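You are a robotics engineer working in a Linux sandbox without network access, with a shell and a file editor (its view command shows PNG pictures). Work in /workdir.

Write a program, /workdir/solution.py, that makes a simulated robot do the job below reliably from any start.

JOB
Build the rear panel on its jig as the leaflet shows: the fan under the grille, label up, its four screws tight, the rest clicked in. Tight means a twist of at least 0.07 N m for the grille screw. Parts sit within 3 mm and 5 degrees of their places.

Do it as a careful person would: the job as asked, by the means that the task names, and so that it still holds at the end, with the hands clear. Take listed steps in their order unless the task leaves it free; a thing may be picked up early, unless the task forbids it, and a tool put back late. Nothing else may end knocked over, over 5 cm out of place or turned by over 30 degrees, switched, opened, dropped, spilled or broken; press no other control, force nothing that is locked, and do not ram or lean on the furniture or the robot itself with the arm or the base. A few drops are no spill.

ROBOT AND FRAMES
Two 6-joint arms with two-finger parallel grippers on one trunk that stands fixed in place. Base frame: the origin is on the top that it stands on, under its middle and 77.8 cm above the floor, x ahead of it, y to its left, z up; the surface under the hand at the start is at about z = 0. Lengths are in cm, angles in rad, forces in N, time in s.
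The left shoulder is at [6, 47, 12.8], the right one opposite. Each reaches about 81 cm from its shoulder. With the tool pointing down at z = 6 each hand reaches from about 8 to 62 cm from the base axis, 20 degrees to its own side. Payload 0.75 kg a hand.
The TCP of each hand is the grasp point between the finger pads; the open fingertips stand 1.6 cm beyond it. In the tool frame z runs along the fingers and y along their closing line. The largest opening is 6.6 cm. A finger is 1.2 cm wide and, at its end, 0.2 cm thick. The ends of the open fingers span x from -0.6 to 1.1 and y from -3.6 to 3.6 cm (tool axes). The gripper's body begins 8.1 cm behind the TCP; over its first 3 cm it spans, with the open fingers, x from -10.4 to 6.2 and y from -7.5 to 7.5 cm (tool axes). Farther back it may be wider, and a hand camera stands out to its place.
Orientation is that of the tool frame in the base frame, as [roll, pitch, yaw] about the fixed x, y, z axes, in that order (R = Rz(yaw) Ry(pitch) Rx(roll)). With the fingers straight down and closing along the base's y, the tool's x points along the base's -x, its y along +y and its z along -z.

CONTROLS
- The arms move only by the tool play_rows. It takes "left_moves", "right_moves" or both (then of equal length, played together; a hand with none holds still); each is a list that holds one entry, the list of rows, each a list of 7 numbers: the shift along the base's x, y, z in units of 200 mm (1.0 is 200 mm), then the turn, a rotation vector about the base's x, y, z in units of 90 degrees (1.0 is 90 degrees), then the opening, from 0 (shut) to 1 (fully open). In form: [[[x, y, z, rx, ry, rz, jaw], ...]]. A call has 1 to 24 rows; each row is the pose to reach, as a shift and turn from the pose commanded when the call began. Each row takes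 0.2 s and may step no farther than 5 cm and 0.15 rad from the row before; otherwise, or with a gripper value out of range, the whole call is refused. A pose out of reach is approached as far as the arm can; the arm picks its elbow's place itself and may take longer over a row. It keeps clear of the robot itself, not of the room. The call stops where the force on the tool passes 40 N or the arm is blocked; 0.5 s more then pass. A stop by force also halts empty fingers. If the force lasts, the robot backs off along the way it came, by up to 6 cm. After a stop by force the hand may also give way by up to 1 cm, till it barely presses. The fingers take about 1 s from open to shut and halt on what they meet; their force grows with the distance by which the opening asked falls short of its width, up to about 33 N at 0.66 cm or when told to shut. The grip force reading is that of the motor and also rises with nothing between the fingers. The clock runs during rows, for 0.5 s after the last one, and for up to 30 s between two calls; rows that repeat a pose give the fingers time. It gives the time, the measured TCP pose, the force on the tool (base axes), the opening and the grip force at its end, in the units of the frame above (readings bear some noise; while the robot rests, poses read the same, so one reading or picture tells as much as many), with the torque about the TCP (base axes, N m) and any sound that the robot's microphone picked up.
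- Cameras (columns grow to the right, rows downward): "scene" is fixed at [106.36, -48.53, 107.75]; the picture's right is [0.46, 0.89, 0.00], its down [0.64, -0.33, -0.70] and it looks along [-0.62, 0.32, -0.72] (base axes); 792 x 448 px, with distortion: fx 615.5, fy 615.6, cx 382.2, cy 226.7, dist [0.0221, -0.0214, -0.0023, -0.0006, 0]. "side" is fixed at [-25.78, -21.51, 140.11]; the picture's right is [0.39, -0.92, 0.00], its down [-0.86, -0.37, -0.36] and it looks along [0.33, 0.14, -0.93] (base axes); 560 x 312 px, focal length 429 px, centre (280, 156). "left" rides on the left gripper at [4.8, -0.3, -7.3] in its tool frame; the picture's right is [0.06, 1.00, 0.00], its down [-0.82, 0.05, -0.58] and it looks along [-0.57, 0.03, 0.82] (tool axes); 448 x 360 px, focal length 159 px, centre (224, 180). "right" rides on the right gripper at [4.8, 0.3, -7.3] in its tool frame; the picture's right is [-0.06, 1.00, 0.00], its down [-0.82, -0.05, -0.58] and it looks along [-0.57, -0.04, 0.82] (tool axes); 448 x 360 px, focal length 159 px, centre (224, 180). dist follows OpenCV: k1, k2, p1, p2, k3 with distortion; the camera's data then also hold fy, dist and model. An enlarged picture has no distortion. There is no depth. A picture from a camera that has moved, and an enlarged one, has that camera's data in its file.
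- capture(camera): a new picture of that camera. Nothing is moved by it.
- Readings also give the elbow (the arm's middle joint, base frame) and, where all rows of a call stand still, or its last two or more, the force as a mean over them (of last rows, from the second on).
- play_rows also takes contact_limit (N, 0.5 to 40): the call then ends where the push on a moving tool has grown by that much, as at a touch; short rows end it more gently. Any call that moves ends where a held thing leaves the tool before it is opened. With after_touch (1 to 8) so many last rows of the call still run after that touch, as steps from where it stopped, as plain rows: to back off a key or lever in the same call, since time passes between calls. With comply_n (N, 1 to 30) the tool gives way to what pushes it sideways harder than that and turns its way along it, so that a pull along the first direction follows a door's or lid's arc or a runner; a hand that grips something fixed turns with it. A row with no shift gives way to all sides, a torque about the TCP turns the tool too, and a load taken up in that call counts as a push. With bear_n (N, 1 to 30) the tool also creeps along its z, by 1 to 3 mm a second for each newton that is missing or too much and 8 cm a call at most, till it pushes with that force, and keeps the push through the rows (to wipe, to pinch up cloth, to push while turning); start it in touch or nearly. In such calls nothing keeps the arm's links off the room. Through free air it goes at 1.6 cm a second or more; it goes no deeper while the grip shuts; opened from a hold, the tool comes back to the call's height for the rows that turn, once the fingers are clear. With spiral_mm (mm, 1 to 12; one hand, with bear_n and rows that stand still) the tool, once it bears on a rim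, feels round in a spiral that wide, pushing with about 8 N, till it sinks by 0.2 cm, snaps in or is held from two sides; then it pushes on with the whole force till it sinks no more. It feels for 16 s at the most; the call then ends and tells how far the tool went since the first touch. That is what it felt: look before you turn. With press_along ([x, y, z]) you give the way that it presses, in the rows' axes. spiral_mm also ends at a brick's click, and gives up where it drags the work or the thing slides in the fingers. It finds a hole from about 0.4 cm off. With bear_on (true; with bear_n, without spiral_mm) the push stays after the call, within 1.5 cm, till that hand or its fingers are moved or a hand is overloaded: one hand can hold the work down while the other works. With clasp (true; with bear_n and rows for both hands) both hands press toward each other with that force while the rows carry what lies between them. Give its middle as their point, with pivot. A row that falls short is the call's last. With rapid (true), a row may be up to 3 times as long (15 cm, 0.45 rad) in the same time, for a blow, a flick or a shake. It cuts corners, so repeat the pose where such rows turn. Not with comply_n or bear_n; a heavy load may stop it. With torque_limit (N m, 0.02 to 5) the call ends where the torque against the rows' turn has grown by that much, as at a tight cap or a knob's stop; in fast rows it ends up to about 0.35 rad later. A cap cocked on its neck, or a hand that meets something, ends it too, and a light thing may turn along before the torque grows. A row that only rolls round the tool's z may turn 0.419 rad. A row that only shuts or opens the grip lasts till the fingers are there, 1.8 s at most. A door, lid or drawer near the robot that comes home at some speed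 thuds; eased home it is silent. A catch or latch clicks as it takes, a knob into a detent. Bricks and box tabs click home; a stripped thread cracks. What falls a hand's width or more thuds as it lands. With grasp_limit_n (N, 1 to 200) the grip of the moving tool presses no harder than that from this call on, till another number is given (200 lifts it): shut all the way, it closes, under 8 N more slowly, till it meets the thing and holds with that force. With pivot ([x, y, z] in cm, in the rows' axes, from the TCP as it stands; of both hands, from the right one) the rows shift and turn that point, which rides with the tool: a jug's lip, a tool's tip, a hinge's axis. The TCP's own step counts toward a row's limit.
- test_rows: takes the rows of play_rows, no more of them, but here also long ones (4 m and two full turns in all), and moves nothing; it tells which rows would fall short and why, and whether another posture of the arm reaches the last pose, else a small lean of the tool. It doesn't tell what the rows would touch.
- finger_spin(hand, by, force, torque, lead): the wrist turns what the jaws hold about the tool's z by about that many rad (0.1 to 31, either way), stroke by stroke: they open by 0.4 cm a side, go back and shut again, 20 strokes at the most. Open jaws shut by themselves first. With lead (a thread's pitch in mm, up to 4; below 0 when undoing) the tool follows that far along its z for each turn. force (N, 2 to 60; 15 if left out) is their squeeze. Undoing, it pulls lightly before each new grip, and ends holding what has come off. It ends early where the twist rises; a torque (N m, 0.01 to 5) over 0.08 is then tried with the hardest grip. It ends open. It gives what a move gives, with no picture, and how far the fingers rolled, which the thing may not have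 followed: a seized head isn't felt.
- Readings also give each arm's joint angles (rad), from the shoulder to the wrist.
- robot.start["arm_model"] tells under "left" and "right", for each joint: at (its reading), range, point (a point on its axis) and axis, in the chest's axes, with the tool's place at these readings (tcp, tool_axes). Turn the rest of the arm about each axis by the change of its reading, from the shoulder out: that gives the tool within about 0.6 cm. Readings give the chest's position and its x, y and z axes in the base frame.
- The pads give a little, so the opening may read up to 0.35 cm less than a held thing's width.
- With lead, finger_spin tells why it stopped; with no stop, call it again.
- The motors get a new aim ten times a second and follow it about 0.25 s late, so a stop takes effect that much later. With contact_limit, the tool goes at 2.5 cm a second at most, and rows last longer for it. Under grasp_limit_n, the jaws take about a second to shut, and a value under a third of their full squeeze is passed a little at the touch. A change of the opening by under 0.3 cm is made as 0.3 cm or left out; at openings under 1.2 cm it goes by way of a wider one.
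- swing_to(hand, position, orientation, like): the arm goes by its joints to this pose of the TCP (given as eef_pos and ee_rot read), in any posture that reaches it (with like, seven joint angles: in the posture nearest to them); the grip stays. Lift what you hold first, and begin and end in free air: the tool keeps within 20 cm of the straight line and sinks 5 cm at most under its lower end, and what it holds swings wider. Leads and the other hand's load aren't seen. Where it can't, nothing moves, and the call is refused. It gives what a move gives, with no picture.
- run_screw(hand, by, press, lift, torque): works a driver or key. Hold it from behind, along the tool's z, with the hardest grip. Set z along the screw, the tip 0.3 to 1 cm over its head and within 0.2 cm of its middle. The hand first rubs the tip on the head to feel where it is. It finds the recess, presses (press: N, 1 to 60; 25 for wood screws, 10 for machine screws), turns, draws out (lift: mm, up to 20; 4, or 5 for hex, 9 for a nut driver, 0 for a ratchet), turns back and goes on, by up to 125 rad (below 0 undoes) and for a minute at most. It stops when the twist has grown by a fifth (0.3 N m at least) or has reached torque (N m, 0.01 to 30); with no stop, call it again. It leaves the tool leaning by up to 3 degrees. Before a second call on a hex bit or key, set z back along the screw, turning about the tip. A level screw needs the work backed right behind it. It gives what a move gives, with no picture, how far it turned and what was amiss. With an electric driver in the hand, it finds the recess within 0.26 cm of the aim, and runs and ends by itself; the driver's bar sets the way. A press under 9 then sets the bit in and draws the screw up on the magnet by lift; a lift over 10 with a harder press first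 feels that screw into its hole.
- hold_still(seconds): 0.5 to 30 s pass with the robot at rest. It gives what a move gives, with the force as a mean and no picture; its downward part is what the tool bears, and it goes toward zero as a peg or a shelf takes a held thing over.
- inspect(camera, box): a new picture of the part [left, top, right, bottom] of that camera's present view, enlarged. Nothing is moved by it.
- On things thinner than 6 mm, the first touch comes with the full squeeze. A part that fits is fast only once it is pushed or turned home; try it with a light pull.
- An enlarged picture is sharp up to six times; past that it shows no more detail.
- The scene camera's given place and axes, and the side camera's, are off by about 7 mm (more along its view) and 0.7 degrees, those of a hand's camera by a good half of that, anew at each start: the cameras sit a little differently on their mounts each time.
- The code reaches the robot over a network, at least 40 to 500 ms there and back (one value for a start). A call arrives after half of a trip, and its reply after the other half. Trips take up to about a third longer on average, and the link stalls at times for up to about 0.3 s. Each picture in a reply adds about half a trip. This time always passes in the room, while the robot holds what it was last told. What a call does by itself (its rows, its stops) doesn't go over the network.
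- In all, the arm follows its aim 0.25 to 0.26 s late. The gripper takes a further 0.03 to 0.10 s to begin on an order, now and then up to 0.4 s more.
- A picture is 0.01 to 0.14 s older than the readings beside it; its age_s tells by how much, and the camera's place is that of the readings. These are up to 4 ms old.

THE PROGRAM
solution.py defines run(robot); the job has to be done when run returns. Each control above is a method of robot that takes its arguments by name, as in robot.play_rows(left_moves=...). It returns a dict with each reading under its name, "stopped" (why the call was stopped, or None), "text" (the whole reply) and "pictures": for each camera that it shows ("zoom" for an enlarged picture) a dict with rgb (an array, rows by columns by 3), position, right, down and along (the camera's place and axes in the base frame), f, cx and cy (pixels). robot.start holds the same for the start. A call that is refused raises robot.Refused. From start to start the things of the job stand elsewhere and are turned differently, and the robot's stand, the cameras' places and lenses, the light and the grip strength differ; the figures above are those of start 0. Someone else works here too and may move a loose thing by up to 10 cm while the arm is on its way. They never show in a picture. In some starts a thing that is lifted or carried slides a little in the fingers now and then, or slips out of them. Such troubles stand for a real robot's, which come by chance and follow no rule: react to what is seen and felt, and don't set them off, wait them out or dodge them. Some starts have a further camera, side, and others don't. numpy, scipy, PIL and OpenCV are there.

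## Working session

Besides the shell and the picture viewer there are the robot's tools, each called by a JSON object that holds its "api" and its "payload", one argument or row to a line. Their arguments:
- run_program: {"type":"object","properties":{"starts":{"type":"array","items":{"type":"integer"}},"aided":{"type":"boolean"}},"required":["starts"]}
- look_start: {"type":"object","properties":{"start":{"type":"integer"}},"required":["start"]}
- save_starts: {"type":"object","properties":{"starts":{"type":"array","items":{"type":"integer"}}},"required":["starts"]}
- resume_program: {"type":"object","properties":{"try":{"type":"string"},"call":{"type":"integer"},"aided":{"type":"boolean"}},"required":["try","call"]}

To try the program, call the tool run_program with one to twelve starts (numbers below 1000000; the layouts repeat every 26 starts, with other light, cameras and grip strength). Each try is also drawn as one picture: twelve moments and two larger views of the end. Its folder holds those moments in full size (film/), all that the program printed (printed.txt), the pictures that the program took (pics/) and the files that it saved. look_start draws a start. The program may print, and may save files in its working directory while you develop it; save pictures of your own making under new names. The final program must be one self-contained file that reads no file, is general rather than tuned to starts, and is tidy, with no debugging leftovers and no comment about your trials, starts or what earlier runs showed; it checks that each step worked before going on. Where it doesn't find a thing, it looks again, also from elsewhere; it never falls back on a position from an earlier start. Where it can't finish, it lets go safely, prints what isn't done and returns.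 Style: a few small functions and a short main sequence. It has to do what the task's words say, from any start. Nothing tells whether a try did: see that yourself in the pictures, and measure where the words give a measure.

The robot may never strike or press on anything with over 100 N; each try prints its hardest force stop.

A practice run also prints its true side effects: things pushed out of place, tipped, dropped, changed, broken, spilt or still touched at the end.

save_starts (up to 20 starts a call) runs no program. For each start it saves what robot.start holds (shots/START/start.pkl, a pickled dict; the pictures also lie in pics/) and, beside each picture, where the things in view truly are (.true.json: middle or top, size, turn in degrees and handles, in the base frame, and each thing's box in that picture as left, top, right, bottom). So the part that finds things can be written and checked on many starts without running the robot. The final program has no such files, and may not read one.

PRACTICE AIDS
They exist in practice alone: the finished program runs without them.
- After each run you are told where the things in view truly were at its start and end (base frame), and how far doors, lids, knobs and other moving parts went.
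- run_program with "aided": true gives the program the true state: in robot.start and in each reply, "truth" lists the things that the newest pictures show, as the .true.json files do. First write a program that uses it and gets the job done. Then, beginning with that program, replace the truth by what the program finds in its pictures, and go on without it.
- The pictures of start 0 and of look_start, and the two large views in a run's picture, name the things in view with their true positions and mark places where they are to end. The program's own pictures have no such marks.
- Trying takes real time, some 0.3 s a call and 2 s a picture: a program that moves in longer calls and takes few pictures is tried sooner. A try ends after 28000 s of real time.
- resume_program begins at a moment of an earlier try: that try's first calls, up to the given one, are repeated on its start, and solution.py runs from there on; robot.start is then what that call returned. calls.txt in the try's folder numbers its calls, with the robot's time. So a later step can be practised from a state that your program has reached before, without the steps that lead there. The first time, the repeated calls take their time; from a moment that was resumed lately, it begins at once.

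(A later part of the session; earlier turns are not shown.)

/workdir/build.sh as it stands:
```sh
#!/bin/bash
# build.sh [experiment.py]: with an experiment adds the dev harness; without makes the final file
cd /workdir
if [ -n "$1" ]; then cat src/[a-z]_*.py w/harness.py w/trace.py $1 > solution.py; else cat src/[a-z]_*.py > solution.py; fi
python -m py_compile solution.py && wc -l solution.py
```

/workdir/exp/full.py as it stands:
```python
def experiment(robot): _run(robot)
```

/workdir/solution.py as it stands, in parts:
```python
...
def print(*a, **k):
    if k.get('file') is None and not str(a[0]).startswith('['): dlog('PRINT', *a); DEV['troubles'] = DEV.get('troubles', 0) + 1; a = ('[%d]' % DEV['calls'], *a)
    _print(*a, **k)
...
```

```bash
cd /workdir && ./build.sh exp/full.py && python -c "
import os; os.chdir('/tmp')
import importlib.util
s=importlib.util.spec_from_file_location('s','/workdir/solution.py'); m=importlib.util.module_from_spec(s); s.loader.exec_module(m); print('ok')" && cat src/a_geom.py src/d_arm.py
```

```text
1751 solution.py
ok
"""Builds the rear panel on its jig with two arms and their hand cameras.

Lengths are in cm, angles in rad unless a name says degrees, poses are 4 x 4 matrices.
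"""
from collections import Counter
from contextlib import suppress
from itertools import compress, product

import cv2
import numpy as np
from scipy.optimize import least_squares
from scipy.spatial import ConvexHull
from scipy.spatial.transform import Rotation

# ---------------------------------------------------------------- geometry

X, Y, Z = np.eye(3)
DOWN = np.diag([-1.0, 1.0, -1.0, 1.0])
norm, inv = np.linalg.norm, np.linalg.inv


class Trouble(Exception):
    """A step did not work out."""


class Lost(Trouble):
    """A part is not where it was taken to be."""

    def __init__(self, part):
        super().__init__('the %s is not where it was' % part.kind.name)
        self.part = part


def pose(place=(0, 0, 0), turn=(0, 0, 0)):
    T = np.eye(4)
    T[:3, :3], T[:3, 3] = cv2.Rodrigues(np.array(turn, float))[0], place
    return T


def spin(axis, degrees):
    return pose(turn=np.radians(degrees) * axis)


def apply(T, points):
    return np.asarray(points, float) @ T[:3, :3].T + T[:3, 3]


def nudge(T, step):
    """T shifted by step[:3] and turned about its own origin by step[3:], in the outer axes."""
    out = pose(turn=step[3:]) @ T
    out[:3, 3] = T[:3, 3] + step[:3]
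    return out


def between(A, B):
    """The step that nudges A onto B."""
    return np.r_[B[:3, 3] - A[:3, 3], Rotation.from_matrix(B[:3, :3] @ A[:3, :3].T).as_rotvec()]


def raised(T, height):
    return pose(height * Z) @ T


def heading(vector):
    return np.degrees(np.arctan2(vector[1], vector[0]))


def turns(axis, angles):
    """Rotation matrices about the y (1) or z (2) axis."""
    R = np.zeros(np.shape(angles) + (3, 3))
    i, j = (axis + 1) % 3, (axis + 2) % 3
    R[..., axis, axis] = 1
    R[..., i, i] = R[..., j, j] = np.cos(angles)
    R[..., j, i] = np.sin(angles)
    R[..., i, j] = -np.sin(angles)
    return R


# ---------------------------------------------------------------- kinematics

UPPER_ARM, FOREARM, HAND = np.array([6.0, 0, 30]), 30.0, 20.0
JOINT_LOW = np.array([-1.5, -1.75, 0.45, -3.0, 0.25, -3.0])
JOINT_HIGH = np.array([2.1, 1.19, 3.05, 3.0, 2.16, 3.0])


def shoulder(sign):
    return np.array([6.0, -47 * sign, 12.8])


def forward(q, sign):
    """Tool poses, elbows and wrists for joint angles (..., 6); sign is 1 right, -1 left."""
    upper = turns(2, sign * q[..., 0]) @ turns(1, q[..., 1])
    fore = upper @ turns(1, q[..., 2])
    T = np.zeros(q.shape[:-1] + (4, 4))
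    T[..., :3, :3] = fore @ turns(2, sign * q[..., 3]) @ turns(1, q[..., 4]) @ turns(2, sign * q[..., 5])
    elbow = shoulder(sign) + upper @ UPPER_ARM
    wrist = elbow + FOREARM * fore[..., 2]
    T[..., :3, 3], T[..., 3, 3] = wrist + HAND * T[..., :3, 2], 1
    return T, elbow, wrist


def inverse(T, sign):
    """Elbow-up joint angles for tool poses (..., 4, 4)."""
    x, y, z = np.moveaxis(T[..., :3, 3] - HAND * T[..., :3, 2] - shoulder(sign), -1, 0)
    upper, crook = norm(UPPER_ARM), np.arctan2(UPPER_ARM[0], UPPER_ARM[2])
    bend = np.arccos(np.clip((x * x + y * y + z * z - upper ** 2 - FOREARM ** 2) / (2 * upper * FOREARM), -1, 1))
    pan = np.arctan2(y, x)
    lift = np.arctan2(np.hypot(x, y), z) - np.arctan2(FOREARM * np.sin(bend), upper + FOREARM * np.cos(bend))
    W = np.swapaxes(turns(2, pan) @ turns(1, lift + bend), -1, -2) @ T[..., :3, :3]
    return np.stack([sign * pan, lift - crook, bend + crook, sign * np.arctan2(W[..., 1, 2], W[..., 0, 2]),
                     np.arccos(np.clip(W[..., 2, 2], -1, 1)), sign * np.arctan2(W[..., 2, 1], -W[..., 2, 0])], -1)


# ---------------------------------------------------------------- the room and the arms

USUAL_LAG = np.array([[-2, -32, -11, -3, -4, -3], [2, -2, 1, 3, 4, 3]]) / 1000   # of joints going down, going up
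STIFFNESS = np.array([8, 25, 35, 2, 12, 1]) * 1000                               # of the joints, in N cm per rad
BERTH = 2.5                                          # the clearance kept on the way, where there is room
CHANCE = np.random.default_rng(0)


class Thing:
    """Something to keep clear of. In pictures it hides what its cover does."""

    def __init__(self, shape, T, cover=None):
        self.shape, self.T, self.cover = shape, T, shape.solids if cover is None else cover


def clearance(spheres, things):
    """The least gap between each set of spheres (..., n, 4) and the bench or the things."""
    centres, radii = spheres[..., :3], spheres[..., 3]
    gaps = centres[..., 2] - radii
    for thing in things:
        local = apply(inv(thing.T), centres)
        low, high = thing.shape.points.min(0), thing.shape.points.max(0)
        near = np.maximum(low - local, local - high).max(-1) - radii < np.minimum(gaps, BERTH + 0.5)
        gaps[near] = np.minimum(gaps[near], thing.shape.distance(local[near]) - radii[near])
    return gaps.min(-1)


def hand_spheres(opening, spare):
    """Spheres that cover the hand, its bulky parts with some room to spare."""
    sections = [finger_section(opening, back) for back in (0, 0.35, 0.8, 1.4, 2.2, 3.2)]
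    finger = np.vstack([*sections, *((s[:2] + s[2:]) / 2 for s in sections)])
    side = np.vstack([np.c_[finger, np.zeros(len(finger))],
                      *((x, opening / 2 + 1.6, z, 1.5 + spare / 2) for x in (-1.3, 1) for z in (-3.6, -6.2)),
                      *((x, y, z, radius + spare) for x, y, z, radius in (
                          (0, 5.2, -10.3, 3), (0, 2, -10.3, 3), (-7.6, 1.3, -11.5, 3), (4.8, 0.3, -8, 1.6)))])
    return np.vstack([side, side * (1, -1, 1, 1), (0, 0, -15, 3.5 + spare), (0, 0, -20, 4 + spare)])


class Arm:
    """One arm. Poses given to it are true ones; it allows for its calibration and its joints' friction."""

    def __init__(self, robot, side, things):
        self.robot, self.side, self.sign, self.things = robot, side, 1 if side == 'right' else -1, things
        self.errors = np.zeros(14)                   # joint zeros, sag of shoulder and elbow, camera mount
        self.lag, self.jaw, self.other, self.parked, self.said = USUAL_LAG, OPEN, None, True, ''
        self.load = self.held = self.pinch = None    # the part in the hand, its pose in the tool, its width
        self.read(robot.start)
        self.aim = forward(self.q, self.sign)[0]
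        self.mount = inv(self.aim) @ camera_pose(robot.start['pictures'][side])

    def read(self, reply):
        turn = Rotation.from_euler('xyz', reply[self.side + '_ee_rot']).as_rotvec()
        self.q = inverse(pose(reply[self.side + '_eef_pos'], turn), self.sign)
        self.opening, self.posture = reply[self.side + '_gripper_width'], list(reply[self.side + '_joint angles'])
        self.thrust, self.twist = reply[self.side + '_ft_force'][2], reply[self.side + '_moment'][2]
        self.said += reply['text']

    def bend(self, q, errors):
        fore = np.sin(q[..., 1] + q[..., 2])
        loads = np.stack([np.sin(q[..., 1] + 0.2) + 0.7 * fore - 1, fore - 0.8], -1)
        return errors[:6] + (loads * errors[6:8]) @ np.eye(6)[1:3]

    def tool(self, q=None, errors=None):
        q, errors = self.q if q is None else q, self.errors if errors is None else errors
        return forward(q + self.bend(q, errors), self.sign)[0]

    def camera(self, q, errors):
        return self.tool(q, errors) @ nudge(self.mount, errors[8:])

    def joints(self, T):
        q = inverse(T, self.sign)
        return q - self.bend(q, self.errors)

    def gaps(self, q, opening, spare, skip=()):
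        """The clearance of hand, forearm and load in each posture; -1 where it is out of reach."""
        outward = 6 * np.cos(q[..., 1]) + 30 * np.sin(q[..., 1]) + FOREARM * np.sin(q[..., 1] + q[..., 2])
        reachable = ((q > JOINT_LOW) & (q < JOINT_HIGH)).all(-1) & (outward > 5)
        gaps, q = np.full(reachable.shape, -1.0), q[reachable]
        T, elbow, wrist = forward(q + self.bend(q, self.errors), self.sign)
        hand = hand_spheres(opening, spare)
        if self.load and self.load not in skip:
            hand = np.vstack([hand, np.insert(apply(self.held, self.load.kind.skin), 3, 0, 1)])
        centres = [hand[:, :3] @ T[:, :3, :3].transpose(0, 2, 1) + T[:, None, :3, 3],
                   wrist[:, None] + np.linspace(0.2, 1, 5)[:, None] * (elbow - wrist)[:, None]]
        radii = np.r_[hand[:, 3], [3.5 + spare] * 5]
        spheres = np.insert(np.concatenate(centres, 1), 3, radii, 2)
        gaps[reachable] = clearance(spheres, [t for t in self.things if t is not self.load and t not in skip])
        return gaps

    def steps(self, path, pace=1.0):
        """The path through these postures, cut into rows."""
        rows = []
        for a, b in zip(path, path[1:]):
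            poses = forward(np.linspace(a, b, 9), self.sign)[0]
            size = max(max(norm(d[:3]) / 3.8, norm(d[3:]) / 0.11) for d in map(between, poses, poses[1:]))
            rows += list(np.linspace(a, b, 2 + int(8 * size / pace))[1:])
        return np.array(rows)

    def play(self, aims, **options):
        """Sends joint aims as rows. False where the arm did not go as told."""
        self.said = ''
        for first in range(0, len(aims), 24):
            poses = forward(np.array(aims[first:first + 24]), self.sign)[0]
            rows = [[*(between(self.aim, T) / np.repeat([20, np.pi / 2], 3)).tolist(), self.jaw / OPEN] for T in poses]
            reply = self.robot.play_rows(**{self.side + '_moves': [rows]}, **options)
            self.read(reply)
            now = forward(self.q, self.sign)[0]
            astray = norm(between(poses[-1], now) * np.repeat([1, 25], 3)) > 9
            halted = reply['stopped'] or astray or 'out of reach' in self.said or 'bear_n' in options
            self.aim = now if halted else poses[-1]
            if halted:
                self.resync()
            if self.load:
                self.load.T = self.tool() @ self.held
                if self.opening < SHUT:
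                    part, self.load = self.load, None
                    raise Lost(part)
            if halted:
                return False
        return True

    def resync(self):
        """Commands the arm afresh to stay where it is, so that the commanded pose is known."""
        aim = forward(self.q + self.lag.mean(0), self.sign)[0]
        orientation = Rotation.from_matrix(aim[:3, :3]).as_euler('xyz').tolist()
        with suppress(self.robot.Refused):
            self.read(self.robot.swing_to(hand=self.side, position=aim[:3, 3].tolist(), orientation=orientation, like=self.posture))
            self.aim = aim

    def follow(self, path, pace=1.0, learn=True, **options):
        """Goes through the postures, each joint led by its lag, and learns the lags from where it ends."""
        rows = self.steps([self.q, *path], pace)
        moves = np.diff(rows, axis=0, prepend=[self.q])
        ways = np.sign(moves) * (abs(moves) > 3e-4)
        aims = rows + self.lag.mean(0) + ways * np.diff(self.lag, axis=0) / 2
        first = inverse(self.aim, self.sign)
        aims = self.steps([first, (first + aims[0]) / 2, *aims, aims[-1]], 1.25)
        far = abs(rows[-1] - self.q).max() > 0.15
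        done = self.play(aims, **options)
        if done and learn:
            used = np.array([ways[-1] < 0, ways[-1] > 0])
            change = np.clip(rows[-1] - self.q, -0.015, 0.015) * (0.45 * used + (0.3 if far else 0.15) * used[::-1])
            self.lag = USUAL_LAG + np.clip(self.lag + change - USUAL_LAG, -0.025, 0.025)
        return done

    def slide(self, T, pace=0.5, **options):
        """Moves the tool in a straight line."""
        now = self.tool()
        step = between(now, T)
        shares = np.linspace(0, 1, 2 + int(norm(step[:3]) / 1.8))[1:]
        return self.follow(self.joints(np.array([nudge(now, step * share) for share in shares])), pace, **options)

    def settle(self, T, tolerance=0.05, point=TIP, height=1.0):
        """Corrects till that point of the tool is where T has it, stirring as few joints as will do.

        height is how much a miss upward or downward counts.
        """
        weights, free = np.array([1, 1, height, 6, 6, 6]), True
        for left in range(10, -1, -1):
            now, *stirred = self.tool(self.q + 1e-3 * np.eye(7, 6, -1)) @ pose(point)
            miss = between(now, T @ pose(point)) * weights
            if not (left and free) or norm(miss[:3]) < tolerance and norm(miss[3:]) < 0.08:
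                break
            slopes = 1e3 * np.array([between(now, other) * weights for other in stirred]).T
            choices = [slopes * used for used in product((0, 1), repeat=6) if any(used)]
            best = min(choices, key=lambda J: norm(J @ np.linalg.pinv(J) @ miss - miss) ** 2 + norm(0.0012 * J) ** 2)
            free = self.slide(T) if norm(miss) > 0.5 else self.follow([self.q + np.linalg.pinv(best) @ miss])
        if norm(miss) > 0.6:
            raise Trouble('the %s hand does not get to its place' % self.side)

    def alight(self, T, point, tolerance, beyond):
        """Settles just above T, then comes down, and so far beyond, by the shoulder alone, which keeps the course."""
        self.settle(self.tool(self.dipped(self.joints(T), -0.35)), tolerance, point, 0.4)
        self.follow([self.dipped(self.q, apply(self.tool() - T, point)[2] + beyond)], learn=False)

    def press(self, q, point, force):
        """Aims beyond this posture so far that, held there, that point of the tool presses straight down."""
        heights = (self.tool(q + 1e-3 * np.eye(7, 6, -1)) @ pose(point))[:, 2, 3]
        aim = q + self.lag.mean(0) - force * 1e3 * (heights[1:] - heights[0]) / STIFFNESS
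        return self.play([*self.steps([inverse(self.aim, self.sign), aim], 0.15), aim])

    def dipped(self, q, depth):
        """The posture in which the shoulder alone has lowered the tool by depth."""
        return q + depth / norm((self.tool(q)[:3, 3] - shoulder(self.sign))[:2]) * np.eye(6)[1]

    def route(self, goal):
        """Postures by which the arm gets to goal, keeping clear of everything."""
        ends = np.clip([self.q, goal], JOINT_LOW + 1e-3, JOINT_HIGH - 1e-3)
        tools, room = self.tool(ends), self.gaps(ends, self.jaw, 0.5) - 0.3

        def clear(a, b):
            rows = self.steps([a, b], 0.5)
            away = norm(self.tool(rows)[:, None, :3, 3] - tools[:, :3, 3], axis=2)
            return (self.gaps(rows, self.jaw, 0.5) > np.minimum((room + 0.15 * away).min(1), BERTH)).all()

        vias = [ends[1], *(self.joints(raised(T, height)) for height in (5, 10, 16) for T in tools)]
        vias += list(np.tile(ends, (200, 1)) + CHANCE.normal((0, -0.25, 0, 0, 0, 0), (0.3, 0.3, 0.4, 0.4, 0.4, 0.9), (400, 6)))
        trees = [[ends[0]]], [[goal]]
        for via in vias:
            paths = [min(tree, key=lambda path: norm(path[-1] - via)) for tree in trees]
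            free = [clear(path[-1], via) for path in paths]
            if all(free):
                return shortened([*paths[0], via, *paths[1][::-1]], clear)[1:]
            for tree, path in compress(zip(trees, paths), free):
                tree.append([*path, via])
        raise Trouble('no clear way for the %s arm' % self.side)

    def travel(self, T):
        if not self.other.parked:
            park(self.other)
        self.parked = False
        for _ in range(3):
            if self.follow(self.route(self.joints(T)), 0.7 if self.load else 1.0):
                return
        raise Trouble('the %s arm cannot get there' % self.side)

    def grip(self, opening, **options):
        self.jaw = min(opening, OPEN)
        self.play([self.q + self.lag.mean(0)] * 3, **options)

    def look(self, point=None, size=None):
        """A view from the hand camera; with a point, enlarged to show so many cm round it."""
        if point is None:
            picture = self.robot.capture(camera=self.side)['pictures'][self.side]
        else:
            local = apply(inv(self.camera(self.q, self.errors)), point)
            half = np.array([224, 180]) * np.clip(size / 2 * 159 / 180 / local[2], 1 / 6, 1)
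            middle = np.clip(local[:2] / local[2] * 159 + (224, 180), half, (448, 360) - half)
            frame = np.r_[middle - half, middle + half].round().astype(int).tolist()
            picture = self.robot.inspect(camera=self.side, box=frame)['pictures']['zoom']
        return View(picture, self.camera(self.q, self.errors), [(fingers(self.opening, 0, 5.9, 9), self.tool())])


def shortened(path, clear):
    """The path without the postures that it can do without."""
    if len(path) < 3:
        return path
    last = next((i for i in range(len(path) - 1, 1, -1) if clear(path[0], path[i])), 1)
    return [path[0], *shortened(path[last:], clear)]


def camera_pose(picture):
    axes = np.array([picture['right'], picture['down'], picture['along']]).T
    return pose(picture['position'], Rotation.from_matrix(axes).as_rotvec())


def sight(point, bearing, slant, distance):
    """The tool pose from which the camera sees a point just clear of the fingertips.

    The line of sight has that bearing and slants so many degrees from the vertical.
    """
    line = pose(point) @ spin(Z, bearing) @ spin(Y, -slant) @ pose(distance * Z)
    return line @ spin(Y, 15) @ DOWN @ pose((-4.8, 0, 7.3))


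def view_from(arm, poses, point=None, size=None, costs=0):
    """Looks at a point from the handiest of these poses; None if none is free."""
    q = arm.joints(np.array(poses))
    costs = np.where(arm.gaps(q, OPEN, 0.5) > 1.5, costs + 0.3 * abs(q - arm.q).max(1), np.inf)
    for best in np.argsort(costs)[:3]:
        try:
            if np.isfinite(costs[best]):
                arm.travel(poses[best])
                return arm.look(point, size)
        except Trouble:
            continue
    return None


def park(arm):
    arm.jaw = arm.jaw if arm.load else OPEN
    arm.travel(pose((28, -47 * arm.sign, 31)) @ DOWN)
    arm.resync()
    arm.parked = True
```

```bash
cd /workdir && cat src/g_kinds.py src/i_plan.py src/j_handle.py src/f_room.py
```

```text
# ---------------------------------------------------------------- the parts and how they are held

ROUND, TUMBLING, ACROSS = range(0, 360, 20), range(-180, 180, 6), spin(Z, 90)


def pinch(height, width, turn=pose(), y=0, depth=0.5):
    """Where the fingers may close on a part: a frame whose y is their closing line, the width, and how deep."""
    return pose((0, y, height)) @ turn, width, depth


class Kind:
    """A sort of part.

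    seats are its places in the frame of the mounted panel; so far above them is its entry. It looks
    the same when turned by its twins. It lies on the bench in one of its rests, and may also be let go
    in its drops. grips are tool poses in its frame: at each pinch, at each of the leans.
    It is fitted by the first pinches, at leans within a range. A print (points, 1 for light or
    -1 for dark, step) shows how it is turned.
    """

    def __init__(self, name, shape, seats, entry, pinches, twins=(0, 180), rests=(pose(),), drops=(),
                 leans=range(-60, 61, 10), fitting=(2, -20, 20), print_=None):
        self.name, self.shape, self.seats, self.entry, self.print = name, shape, seats, entry, print_
        self.twins = np.array([spin(Z, angle) for angle in twins])
        self.rests, self.drops = ([pose(-apply(T, shape.middle) * (1, 1, 0) - apply(T, shape.points)[:, 2].min() * Z) @ T
                                   for T in poses] for poses in (rests, drops))
        low, high = shape.points.min(0), shape.points.max(0)
        grid = np.array(list(product(*(np.linspace(a, b, 2 + int((b - a) / 2.5)) for a, b in zip(low, high)))))
        self.skin = grid if len(grid) > 8 else shape.points[ConvexHull(shape.points).vertices]
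        count, least, most = fitting
        self.grips, self.widths, self.fitting = map(np.array, zip(*(
            (frame @ spin(Z, flip) @ spin(Y, lean) @ DOWN @ pose(depth * Z - TIP), width,
             0.12 * abs(lean - (least + most) / 2) if i < count and least <= lean <= most else np.inf)
            for (i, (frame, width, depth)), flip, lean in product(enumerate(pinches), (0, 180), leans))))


def dots(spots, length, width, z):
    return np.array([(x + a * length, y + b * width, z) for x, y in spots for a in (-0.5, 0, 0.5) for b in (-0.5, 0, 0.5)])


FANS = Kind('fan', FAN, [pose((FAN_X, 0, -2.5))], 1.2, [pinch(1.9, 6), pinch(1.9, 6, ACROSS)], (0,), fitting=(2, -30, 30),
            print_=(dots([(-0.73, 0.39), (0.73, 0.39)], 0.06, 0.18, 2.52), -1, 90))
PANELS = Kind('panel', PANEL, [pose()], 0.9, [pinch(0.95, 0.15, y=y) for y in (-4.925, 4.925)], (0,))
SCREWS = Kind('screw', SCREW, [pose((x, y, -0.35)) for x, y in SCREW_HOLES], 0.55,
              [pinch(1.13, 0.85, depth=0.28), pinch(0.3, 0.4, depth=0.45), pinch(0.72, 1.4, spin(Y, -75) @ ACROSS, depth=0.2)],
              ROUND, [spin(Y, 75), spin(Y, 180)], [spin(Y, 110)], TUMBLING, (1, -42, -24))
ROCKERS = Kind('rocker', ROCKER, [pose((-14, 2.1, SHEET - 1.3))], 1.3,
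               [pinch(*way, depth=0.3) for way in ((1.95, 1.1), (1.45, 2.19, ACROSS), (1.45, 1.55), (1, 2, spin(X, 90)))],
               (0,), [pose(), spin(X, 82), spin(X, -82)], (), TUMBLING, (1, -12, 12))
INLETS = Kind('inlet', INLET, [pose((-14, -2, SHEET - 1.8))], 1.8, [pinch(2.4, 2.4), pinch(2.4, 3.1, ACROSS)], (0,),
              print_=(dots([(-0.7, -0.2), (0, 0.2), (0.7, -0.2)], 0.15, 0.2, 2.3), 1, 180))
PORT_BLANKS = Kind('port blank', PORT_BLANK, [pose((2.2, -2.1, SHEET - 0.58))], 0.58, [pinch(1.5, 0.56)])
GROMMETS = Kind('grommet', GROMMET, [pose((x, 2.4, SHEET - 0.7)) for x in (0, 4.4)], 0.7, [pinch(1.3, 2.3)], ROUND)
SLOT_BLANKS = Kind('slot blank', SLOT_BLANK, [pose((x, 0, SHEET - 0.58)) @ spin(Z, 90) for x in SLOT_XS], 0.58, [pinch(1.5, 0.47)])
KINDS = FANS, PANELS, SCREWS, ROCKERS, INLETS, PORT_BLANKS, GROMMETS, SLOT_BLANKS        # in the leaflet's order


class Part(Thing):
    def __init__(self, kind, T):
        super().__init__(kind.shape, T)
        self.kind, self.home, self.tight, self.turned = kind, False, False, 0

    def middle(self):
        return apply(self.T, self.shape.middle)


def at_home(things, kind):
    return [part for part in parts(things, kind) if part.home]


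def parts(things, kind):
    return [thing for thing in things if isinstance(thing, Part) and thing.kind is kind]


# ---------------------------------------------------------------- planning the moves

HOVER, MOVE_COST = 3.0, 6


def bottom(T, points):
    """The height of the lowest of these points in each pose."""
    return (T[..., 2, :3] @ points.T).min(-1) + T[..., 2, 3]


def gape(width):
    return min(width + 1.1, OPEN)


def hold_costs(arm, part, places, grips, widths=None, need=0, itself=False):
    """For each place and grip: how awkward that hold is, and which twin of the place suits it best.

    Only where the grips' widths are given does the hand need so much room from other things, or the part itself too.
    """
    holds = part.kind.twins[:, None] @ grips
    up = np.einsum('pi,tgij->ptgj', places[:, 2, :3], holds[..., :3, :3])
    live = np.nonzero((up[..., 2] < -0.45) & (abs(up[..., 1]) < 0.3))
    tools = places[live[0]] @ holds[live[1:]]
    q = arm.joints(tools)
    over = bottom(tools, finger_section(0, 0)) - bottom(places, part.shape.points)[live[0]]
    cost = 1.7 * np.arccos(np.minimum(-tools[:, 2, 2], 1)) + 0.1 * abs(q[:, 5]) + 5 * np.maximum(0.1 - over, 0)
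    cost += 4 * np.maximum(abs(q[:, 2] - 1.7) - 0.7, 0) + 4 * np.maximum(0.8 - q[:, 4], 0)
    cost[(over < -0.21) | ~((q > JOINT_LOW + (0, 0, 0.05, 0, 0.2, 0)) & (q < JOINT_HIGH - 0.05)).all(1)] = np.inf
    tools[:, 2, 3] += np.maximum(0.4 - over, 0.25)
    for width in [] if widths is None else set(widths):
        for poses in (tools, raised(tools, HOVER), tools @ pose(-HOVER * Z)):
            check = np.flatnonzero(np.isfinite(cost) & (widths[live[2]] == width))
            room = arm.gaps(arm.joints(poses[check]), gape(width), 0.4, [] if itself else [part])
            cost[check] += np.where(room < need, np.inf, 15 * np.maximum(0.4 - room, 0))
    costs = np.full(up.shape[:3], np.inf)
    costs[live] = cost
    return costs.min(1), costs.argmin(1)


def stages(part, things):
    """Poses to set the part down in, at a dozen spots spread over the bench that have room for it."""
    spots = np.array([(x, y, 0.0) for x in range(10, 47, 2) for y in range(-30, 31, 2)])
    room = np.min([t.shape.distance(apply(inv(t.T), spots + 0.4 * Z)) for t in things if t is not part], 0) - part.shape.radius
    merit, chosen = np.where(room > 2, 4 * np.minimum(room, 5) - abs(spots[:, 1]), -np.inf), []
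    while len(chosen) < 12 and np.isfinite(merit.max()):
        chosen.append(spots[merit.argmax()])
        merit[norm(spots - chosen[-1], axis=1) < 7.5] = -np.inf
    return np.array([pose(spot) @ spin(Z, yaw) @ rest for spot in chosen for yaw in range(0, 360, 30)
                     for rest in part.kind.rests + part.kind.drops]).reshape(-1, 4, 4)


def cheapest(costs, direct):
    """The places and holds by which a part gets from place 0 to place 1, given each hold's cost at each place."""
    value = np.where(np.arange(len(costs)) == 1, 0, np.inf)
    for _ in range(4):
        onward = (costs + value[:, None]).min(0)
        value[2:] = MOVE_COST + (costs[2:] + onward).min(1)
    way, holds = [0], []
    while way[-1] != 1:
        totals = costs[way[-1]] + costs + value[:, None]
        totals[1] += 0 if direct or len(way) > 1 else np.inf
        if not np.isfinite(totals.min()):
            return None, None
        place, hold = np.unravel_index(totals.argmin(), totals.shape)
        way, holds = way + [place], holds + [hold]
    return way, holds


def plan(arms, part, goal, direct, doubt):
    """The next move toward the goal: straight there, or to a spot from which that is easier.

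    Gives the arm, its grip, the part's pose at both ends and whether that is the goal, or None if there is
    no way. With doubt, after a failure, it may choose otherwise than before.
    """
    kind = part.kind
    places = np.array([part.T, goal, *stages(part, arms[0].things)])
    costs, twins = np.concatenate([hold_costs(arm, part, places, kind.grips) for arm in arms], 2)
    extra = CHANCE.uniform(0, 2 * doubt, costs.shape)
    extra[1] += np.tile(kind.fitting, 2)
    extra[2:] += (places[2:, 2, 2:3] < -0.1) * 3
    checked = set()
    while True:
        way, holds = cheapest(costs + extra, direct)
        if not way:
            return None
        if checked >= set(way):
            arm, grip = divmod(holds[0], len(kind.grips))
            ends = [places[place] @ kind.twins[int(twins[place, holds[0]])] for place in way[:2]]
            return arms[arm], grip, *ends, way[1] == 1
        for place in set(way) - checked:
            costs[place], twins[place] = np.concatenate([hold_costs(
                arm, part, places[[place]], kind.grips, kind.widths, 0.04 if place == 1 else 0.22) for arm in arms], 2)[:, 0]
        checked |= set(way)


def makeshift(arms, part):
    """For a hemmed-in part: the arm, grip and width of a skewed hold for which there is room."""
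    kind = part.kind
    usual = CHANCE.integers(len(kind.grips), size=100000 // len(kind.twins))
    skews, skewed = CHANCE.uniform(-1, 1, (len(usual), 4)), np.tile(np.eye(4), (len(usual), 1, 1))
    skewed[:, :3, :3], skewed[:, 0, 3] = Rotation.from_rotvec(skews[:, :3] * (0.15, 0.1, 0.8)).as_matrix(), 0.25 * skews[:, 3]
    grips, widths = kind.grips[usual] @ pose(TIP) @ skewed @ pose(-TIP), kind.widths[usual] + CHANCE.choice((-0.3, 0, 0.5), len(usual))
    costs, twins = np.stack([hold_costs(arm, part, part.T[None], grips, widths, 0, True) for arm in arms], 1)[:, :, 0]
    if not np.isfinite(costs).any():
        raise Trouble('the %s cannot be reached' % kind.name)
    arm, best = divmod((costs + norm(skews, axis=1)).argmin(), len(grips))
    part.T = part.T @ kind.twins[int(twins[arm, best])]
    return arms[arm], grips[best], widths[best]


# ---------------------------------------------------------------- picking up and setting down

IN_HAND = np.array([0.15, 0.08, 0.1, 0.04, 0.1, 0.04])         # how far a part may shift as it is pinched
CLOSE_BY = np.array([0.1, 0.1, 0.03, 0.005, 0.005, 0.005])      # how far the calibration may be off


def watch(arm, part, margin=1.5):
    """An enlarged view of the part, with what may stand in front of it."""
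    view = arm.look(part.middle(), 2 * part.shape.radius + margin)
    view.blockers += [(thing.shape, thing.T) for thing in arm.things if thing is not part
                      and thing.shape.distance(apply(inv(thing.T), part.middle())) < part.shape.radius + 5]
    return view


def locate(arm, part):
    """Measures afresh where a loose part lies."""
    fit = seek(watch(arm, part, 3), part.shape, part.T, ON_BENCH)
    if fit.share < (0.35 if part.kind is SCREWS else 0.55):
        raise Lost(part)
    part.T = fit.T


def gauge(arm):
    """Measures how the load sits in the fingers."""
    part, tool = arm.load, arm.tool()
    view, axes = watch(arm, part), tool @ pose(TIP - 0.5 * Z)
    for spread in (IN_HAND, 3 * IN_HAND):
        T = seek(view, part.shape, part.T, spread, axes).T
        line = apply(T, part.shape.middle) - view.T[:3, 3]
        fit = max((Fit(view, part.shape, part.T, spread, (3, 2, 2), axes, pose(share * line) @ T)
                   for share in np.linspace(-0.04, 0.04, 7)), key=lambda fit: fit.snug - fit.strain / 3)
        if fit.share > 0.4:
            part.T, arm.held = fit.T, inv(tool) @ fit.T
            return
    raise Trouble('the %s sits askew in the fingers' % part.kind.name)


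def back_off(arm):
    arm.slide(arm.tool() @ pose(-HOVER * Z), learn=False)


def pick(part, arm, grip, width):
    arm.jaw = gape(width)
    arm.travel(part.T @ grip @ pose(-HOVER * Z))
    locate(arm, part)
    hold = part.T @ grip
    over = bottom(hold, fingers(arm.jaw, 0, 1).points) - bottom(part.T, part.shape.points)
    arm.settle(hold @ pose(-1.5 * Z), 0.1)
    arm.slide(raised(hold, 0.35 - min(over, 0.35)), 0.2, learn=False)
    if over > 0.35:
        arm.settle(hold, 0.08)
    else:
        arm.alight(raised(hold, -over), TIP, 0.08, 0.05)
    arm.grip(0)
    if arm.opening < max(width - 1.2, SHUT):
        arm.grip(gape(width))
        back_off(arm)
        raise Lost(part)
    arm.load, arm.held, arm.pinch = part, inv(arm.tool()) @ part.T, max(width, arm.opening)
    arm.slide(raised(arm.tool(), HOVER))


def hold_at(arm, T, tolerance):
    arm.settle(T @ inv(arm.held), tolerance, arm.held[:3, 3])


def let_go(arm):
    arm.load = None
    arm.grip(gape(arm.pinch))
    back_off(arm)


def set_down(arm, T):
    part = arm.load
    arm.travel(raised(T, HOVER) @ inv(arm.held))
    hold_at(arm, raised(T, 0.5), 0.15)
    arm.slide(T @ inv(arm.held), 0.2, learn=False)
    let_go(arm)
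    if not any(np.isclose(T[2, 2], rest[2, 2]) for rest in part.kind.rests):
        raise Lost(part)                             # it topples, so it is looked for afresh
    locate(arm, part)


def handiest(arm, places):
    """Of these poses and their twins, the one in which the load is best put down as it is held."""
    costs, twins = hold_costs(arm, arm.load, places, inv(arm.held)[None], np.array([arm.pinch]), -0.15)
    if not np.isfinite(costs).any():
        raise Trouble('the %s cannot be put down as it is held' % arm.load.kind.name)
    best = (costs[:, 0] + 0.03 * norm(places[:, :3, 3] - arm.load.T[:3, 3], axis=1)).argmin()
    return places[best] @ arm.load.kind.twins[twins[best, 0]]


def put_aside(arm):
    set_down(arm, handiest(arm, stages(arm.load, arm.things)))


def move(arms, doubt, part, seat, direct):
    """Moves the part to a spot from which its seat is easier to get to; with direct, into the seat if it can."""
    planned = plan(arms, part, seat, direct, doubt)
    if not planned:
        arm, grip, width = makeshift(arms, part)
        pick(part, arm, grip, width)
        return put_aside(arm)
    arm, grip, part.T, target, final = planned
    pick(part, arm, part.kind.grips[grip], part.kind.widths[grip])
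    gauge(arm)
    return fit_in(arm, seat) if final else set_down(arm, target)


# ---------------------------------------------------------------- fitting

def sighted(arm, seat):
    """The load's seat as the camera sees it from here, going by the panel or the jig, and most by its own rim."""
    base = [thing for thing in arm.things if thing.shape is JIG or thing.shape is PANEL and thing.home][-1]
    kind, T = arm.load.kind, base.T
    view = arm.look(seat[:3, 3], 2 * kind.shape.radius + 6)
    view.blockers += [(thing.shape, thing.T) for thing in arm.things if isinstance(thing, Part) and thing is not base
                      and (thing is arm.load or thing.home and thing.kind is not FANS)]
    for spread, reach in ((CLOSE_BY, np.inf), (CLOSE_BY * (1, 1, 0.3, 0.2, 0.2, 1), kind.shape.radius)):
        view.scope = raised(seat, kind.entry)[:3, 3], reach
        fit = seek(view, base.shape, T, spread, pose(seat[:3, 3]))
        T = fit.T if fit.share > 0.4 else T
    return T @ inv(base.T) @ seat


def height(arm, seat):
    """How far the load's foot is above the seat."""
    return (arm.tool() @ arm.held)[2, 3] - seat[2, 3]


def lay_in(arm, seat):
    hold_at(arm, raised(seat, arm.load.kind.entry + 0.4), 0.08)
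    arm.slide(raised(seat, -0.1) @ inv(arm.held), 0.15, learn=False)
    return height(arm, seat) < 0.35


def press_home(arm, point, depth):
    """Presses that point of the tool harder and harder toward a place so far below, till something snaps."""
    q = arm.joints(raised(arm.tool(), -depth))
    for force in range(15, 60, 5):
        if 'snap' in arm.said or arm.thrust > 30 or not arm.press(q, point, force):
            break
    return 'snap' in arm.said


def thumb(arm, seat):
    """Lets go of a part that slides in the fingers, and presses on its top with their ends."""
    part, tool = arm.load, seat @ inv(arm.held)
    T = pose(seat[:3, 3] - apply(tool, TIP)) @ tool
    T = raised(T, seat[2, 3] + part.shape.points[:, 2].max() - bottom(T, finger_section(0, 0)))
    let_go(arm)
    arm.grip(arm.pinch - 0.7)
    arm.alight(T, TIP, 0.08, 0.1)
    if not press_home(arm, TIP, 0):
        raise Trouble('the %s does not click' % part.kind.name)
    return True


def click_in(arm, seat):
    """Feels a part into its hole and presses it home."""
    hold_at(arm, raised(seat, arm.load.kind.entry + 0.25), 0.05)
    arm.play([inverse(arm.aim, arm.sign)] * 3, bear_n=10, spiral_mm=4, press_along=[0, 0, -1])
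    if 'snap' in arm.said or height(arm, seat) < 0.65 and press_home(arm, arm.held[:3, 3], height(arm, seat)):
        return True
    return arm.pinch > 2 and height(arm, seat) < 0.25 and thumb(arm, seat)


def stand_in(arm, seat):
    """Lowers a screw into its hole."""
    arm.alight(raised(seat, SCREWS.entry) @ inv(arm.held), arm.held[:3, 3], 0.04, SCREWS.entry)
    for _ in range(2):
        if height(arm, seat) > 0.12:
            aim = inverse(arm.aim, arm.sign)
            arm.play(np.linspace(aim, arm.dipped(aim, 0.4), 4))
    gauge(arm)
    return height(arm, seat) < 0.25 and arm.load.T[2, 2] > 0.98


def in_seat(arm, part, seat):
    """The pose of a part as it is seen in this seat; None if it is not seen there."""
    part.T = seat
    view = watch(arm, part)
    view.blockers += [(COVER, panel.T) for panel in at_home(arm.things, PANELS)]
    fit = seek(view, part.shape, seat, (0.06, 0.06, 0.2, 0.03, 0.03, 0.02))
    return fit.T if fit.share > 0.5 else None


def check_seat(arm, part, seat):
    """Looks whether a part that was let go sits in its seat, if need be from other sides too."""
    for turn in (0, 35, -70):
        if turn:
            arm.slide(raised(arm.tool(), 1) @ spin(Z, turn), 1)
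        seen = in_seat(arm, part, seat)
        if seen is not None and norm(apply(seen, part.shape.points) - apply(seat, part.shape.points), axis=1).max() < 0.35:
            return
    if seen is None:
        raise Lost(part)
    part.T = seen
    raise Trouble('the %s does not sit right' % part.kind.name)


def fit_in(arm, seat):
    """Puts the load into its seat and lets go. After a miss it also aims nearer and farther."""
    part, kind = arm.load, arm.load.kind
    enter = {FANS: lay_in, PANELS: lay_in, SCREWS: stand_in}.get(kind, click_in)
    seat = handiest(arm, seat[None])
    arm.travel(raised(seat, kind.entry + 2) @ inv(arm.held))
    for aside in (0, 0, -0.12, 0.12, 0):
        gauge(arm)
        hold_at(arm, raised(seat, kind.entry + 0.8), 0.15)
        gauge(arm)
        aim = sighted(arm, seat)
        ahead = spin(Z, heading(seat[:3, 3] - arm.camera(arm.q, arm.errors)[:3, 3]))[:3, 0]
        if enter(arm, pose(aside * ahead) @ aim):
            let_go(arm)
            check_seat(arm, part, aim)
            part.T, part.home = seat, True
            return
        arm.slide(raised(arm.tool(), kind.entry + 0.8 - height(arm, seat)), learn=False)
    raise Trouble('the %s does not go in' % kind.name)


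# ---------------------------------------------------------------- the workstation

def robot_things():
    """The post between the arms, and their feet with the room that the robot keeps round them."""
    post = Shape([lathe((11, 0), (11, 6.5), (7, 8)), lathe((7, 0), (7, 11)), lathe((4.6, 0), (4.6, 130))])
    foot = [lathe((22.8, 0), (22.8, 1.5)), lathe((13, 0), (13, 8)), lathe((9, 0), (9, 20)), box(16, 10, 0, 7, -11)]
    room = Shape([lathe((24, 0), (24, 7.6)), lathe((16, 0), (16, 20)), foot[3]])
    return [Thing(post, pose()), *(Thing(room, pose((6, y, 0)), foot) for y in (-47, 47))]


def unknown_things():
    """Where things may stand, till the cameras have seen them."""
    return [Thing(Shape([solid]), pose(), []) for solid in
            (box(40, 90, 0, 28, 66, -5), box(14, 36, 0, 24, 35, -30), box(90, 140, 0, 4, 30, 0))]


def wake(arms):
    """Both arms rise, draw back and park."""
    for arm, other in zip(arms, arms[::-1]):
        arm.other, fold = other, max(0.9 - arm.q[2], 0)
        arm.follow([arm.q + (0, -0.35 - 0.6 * fold, fold, 0, 0, 0)], learn=False)
    for arm in arms:
        park(arm)
```

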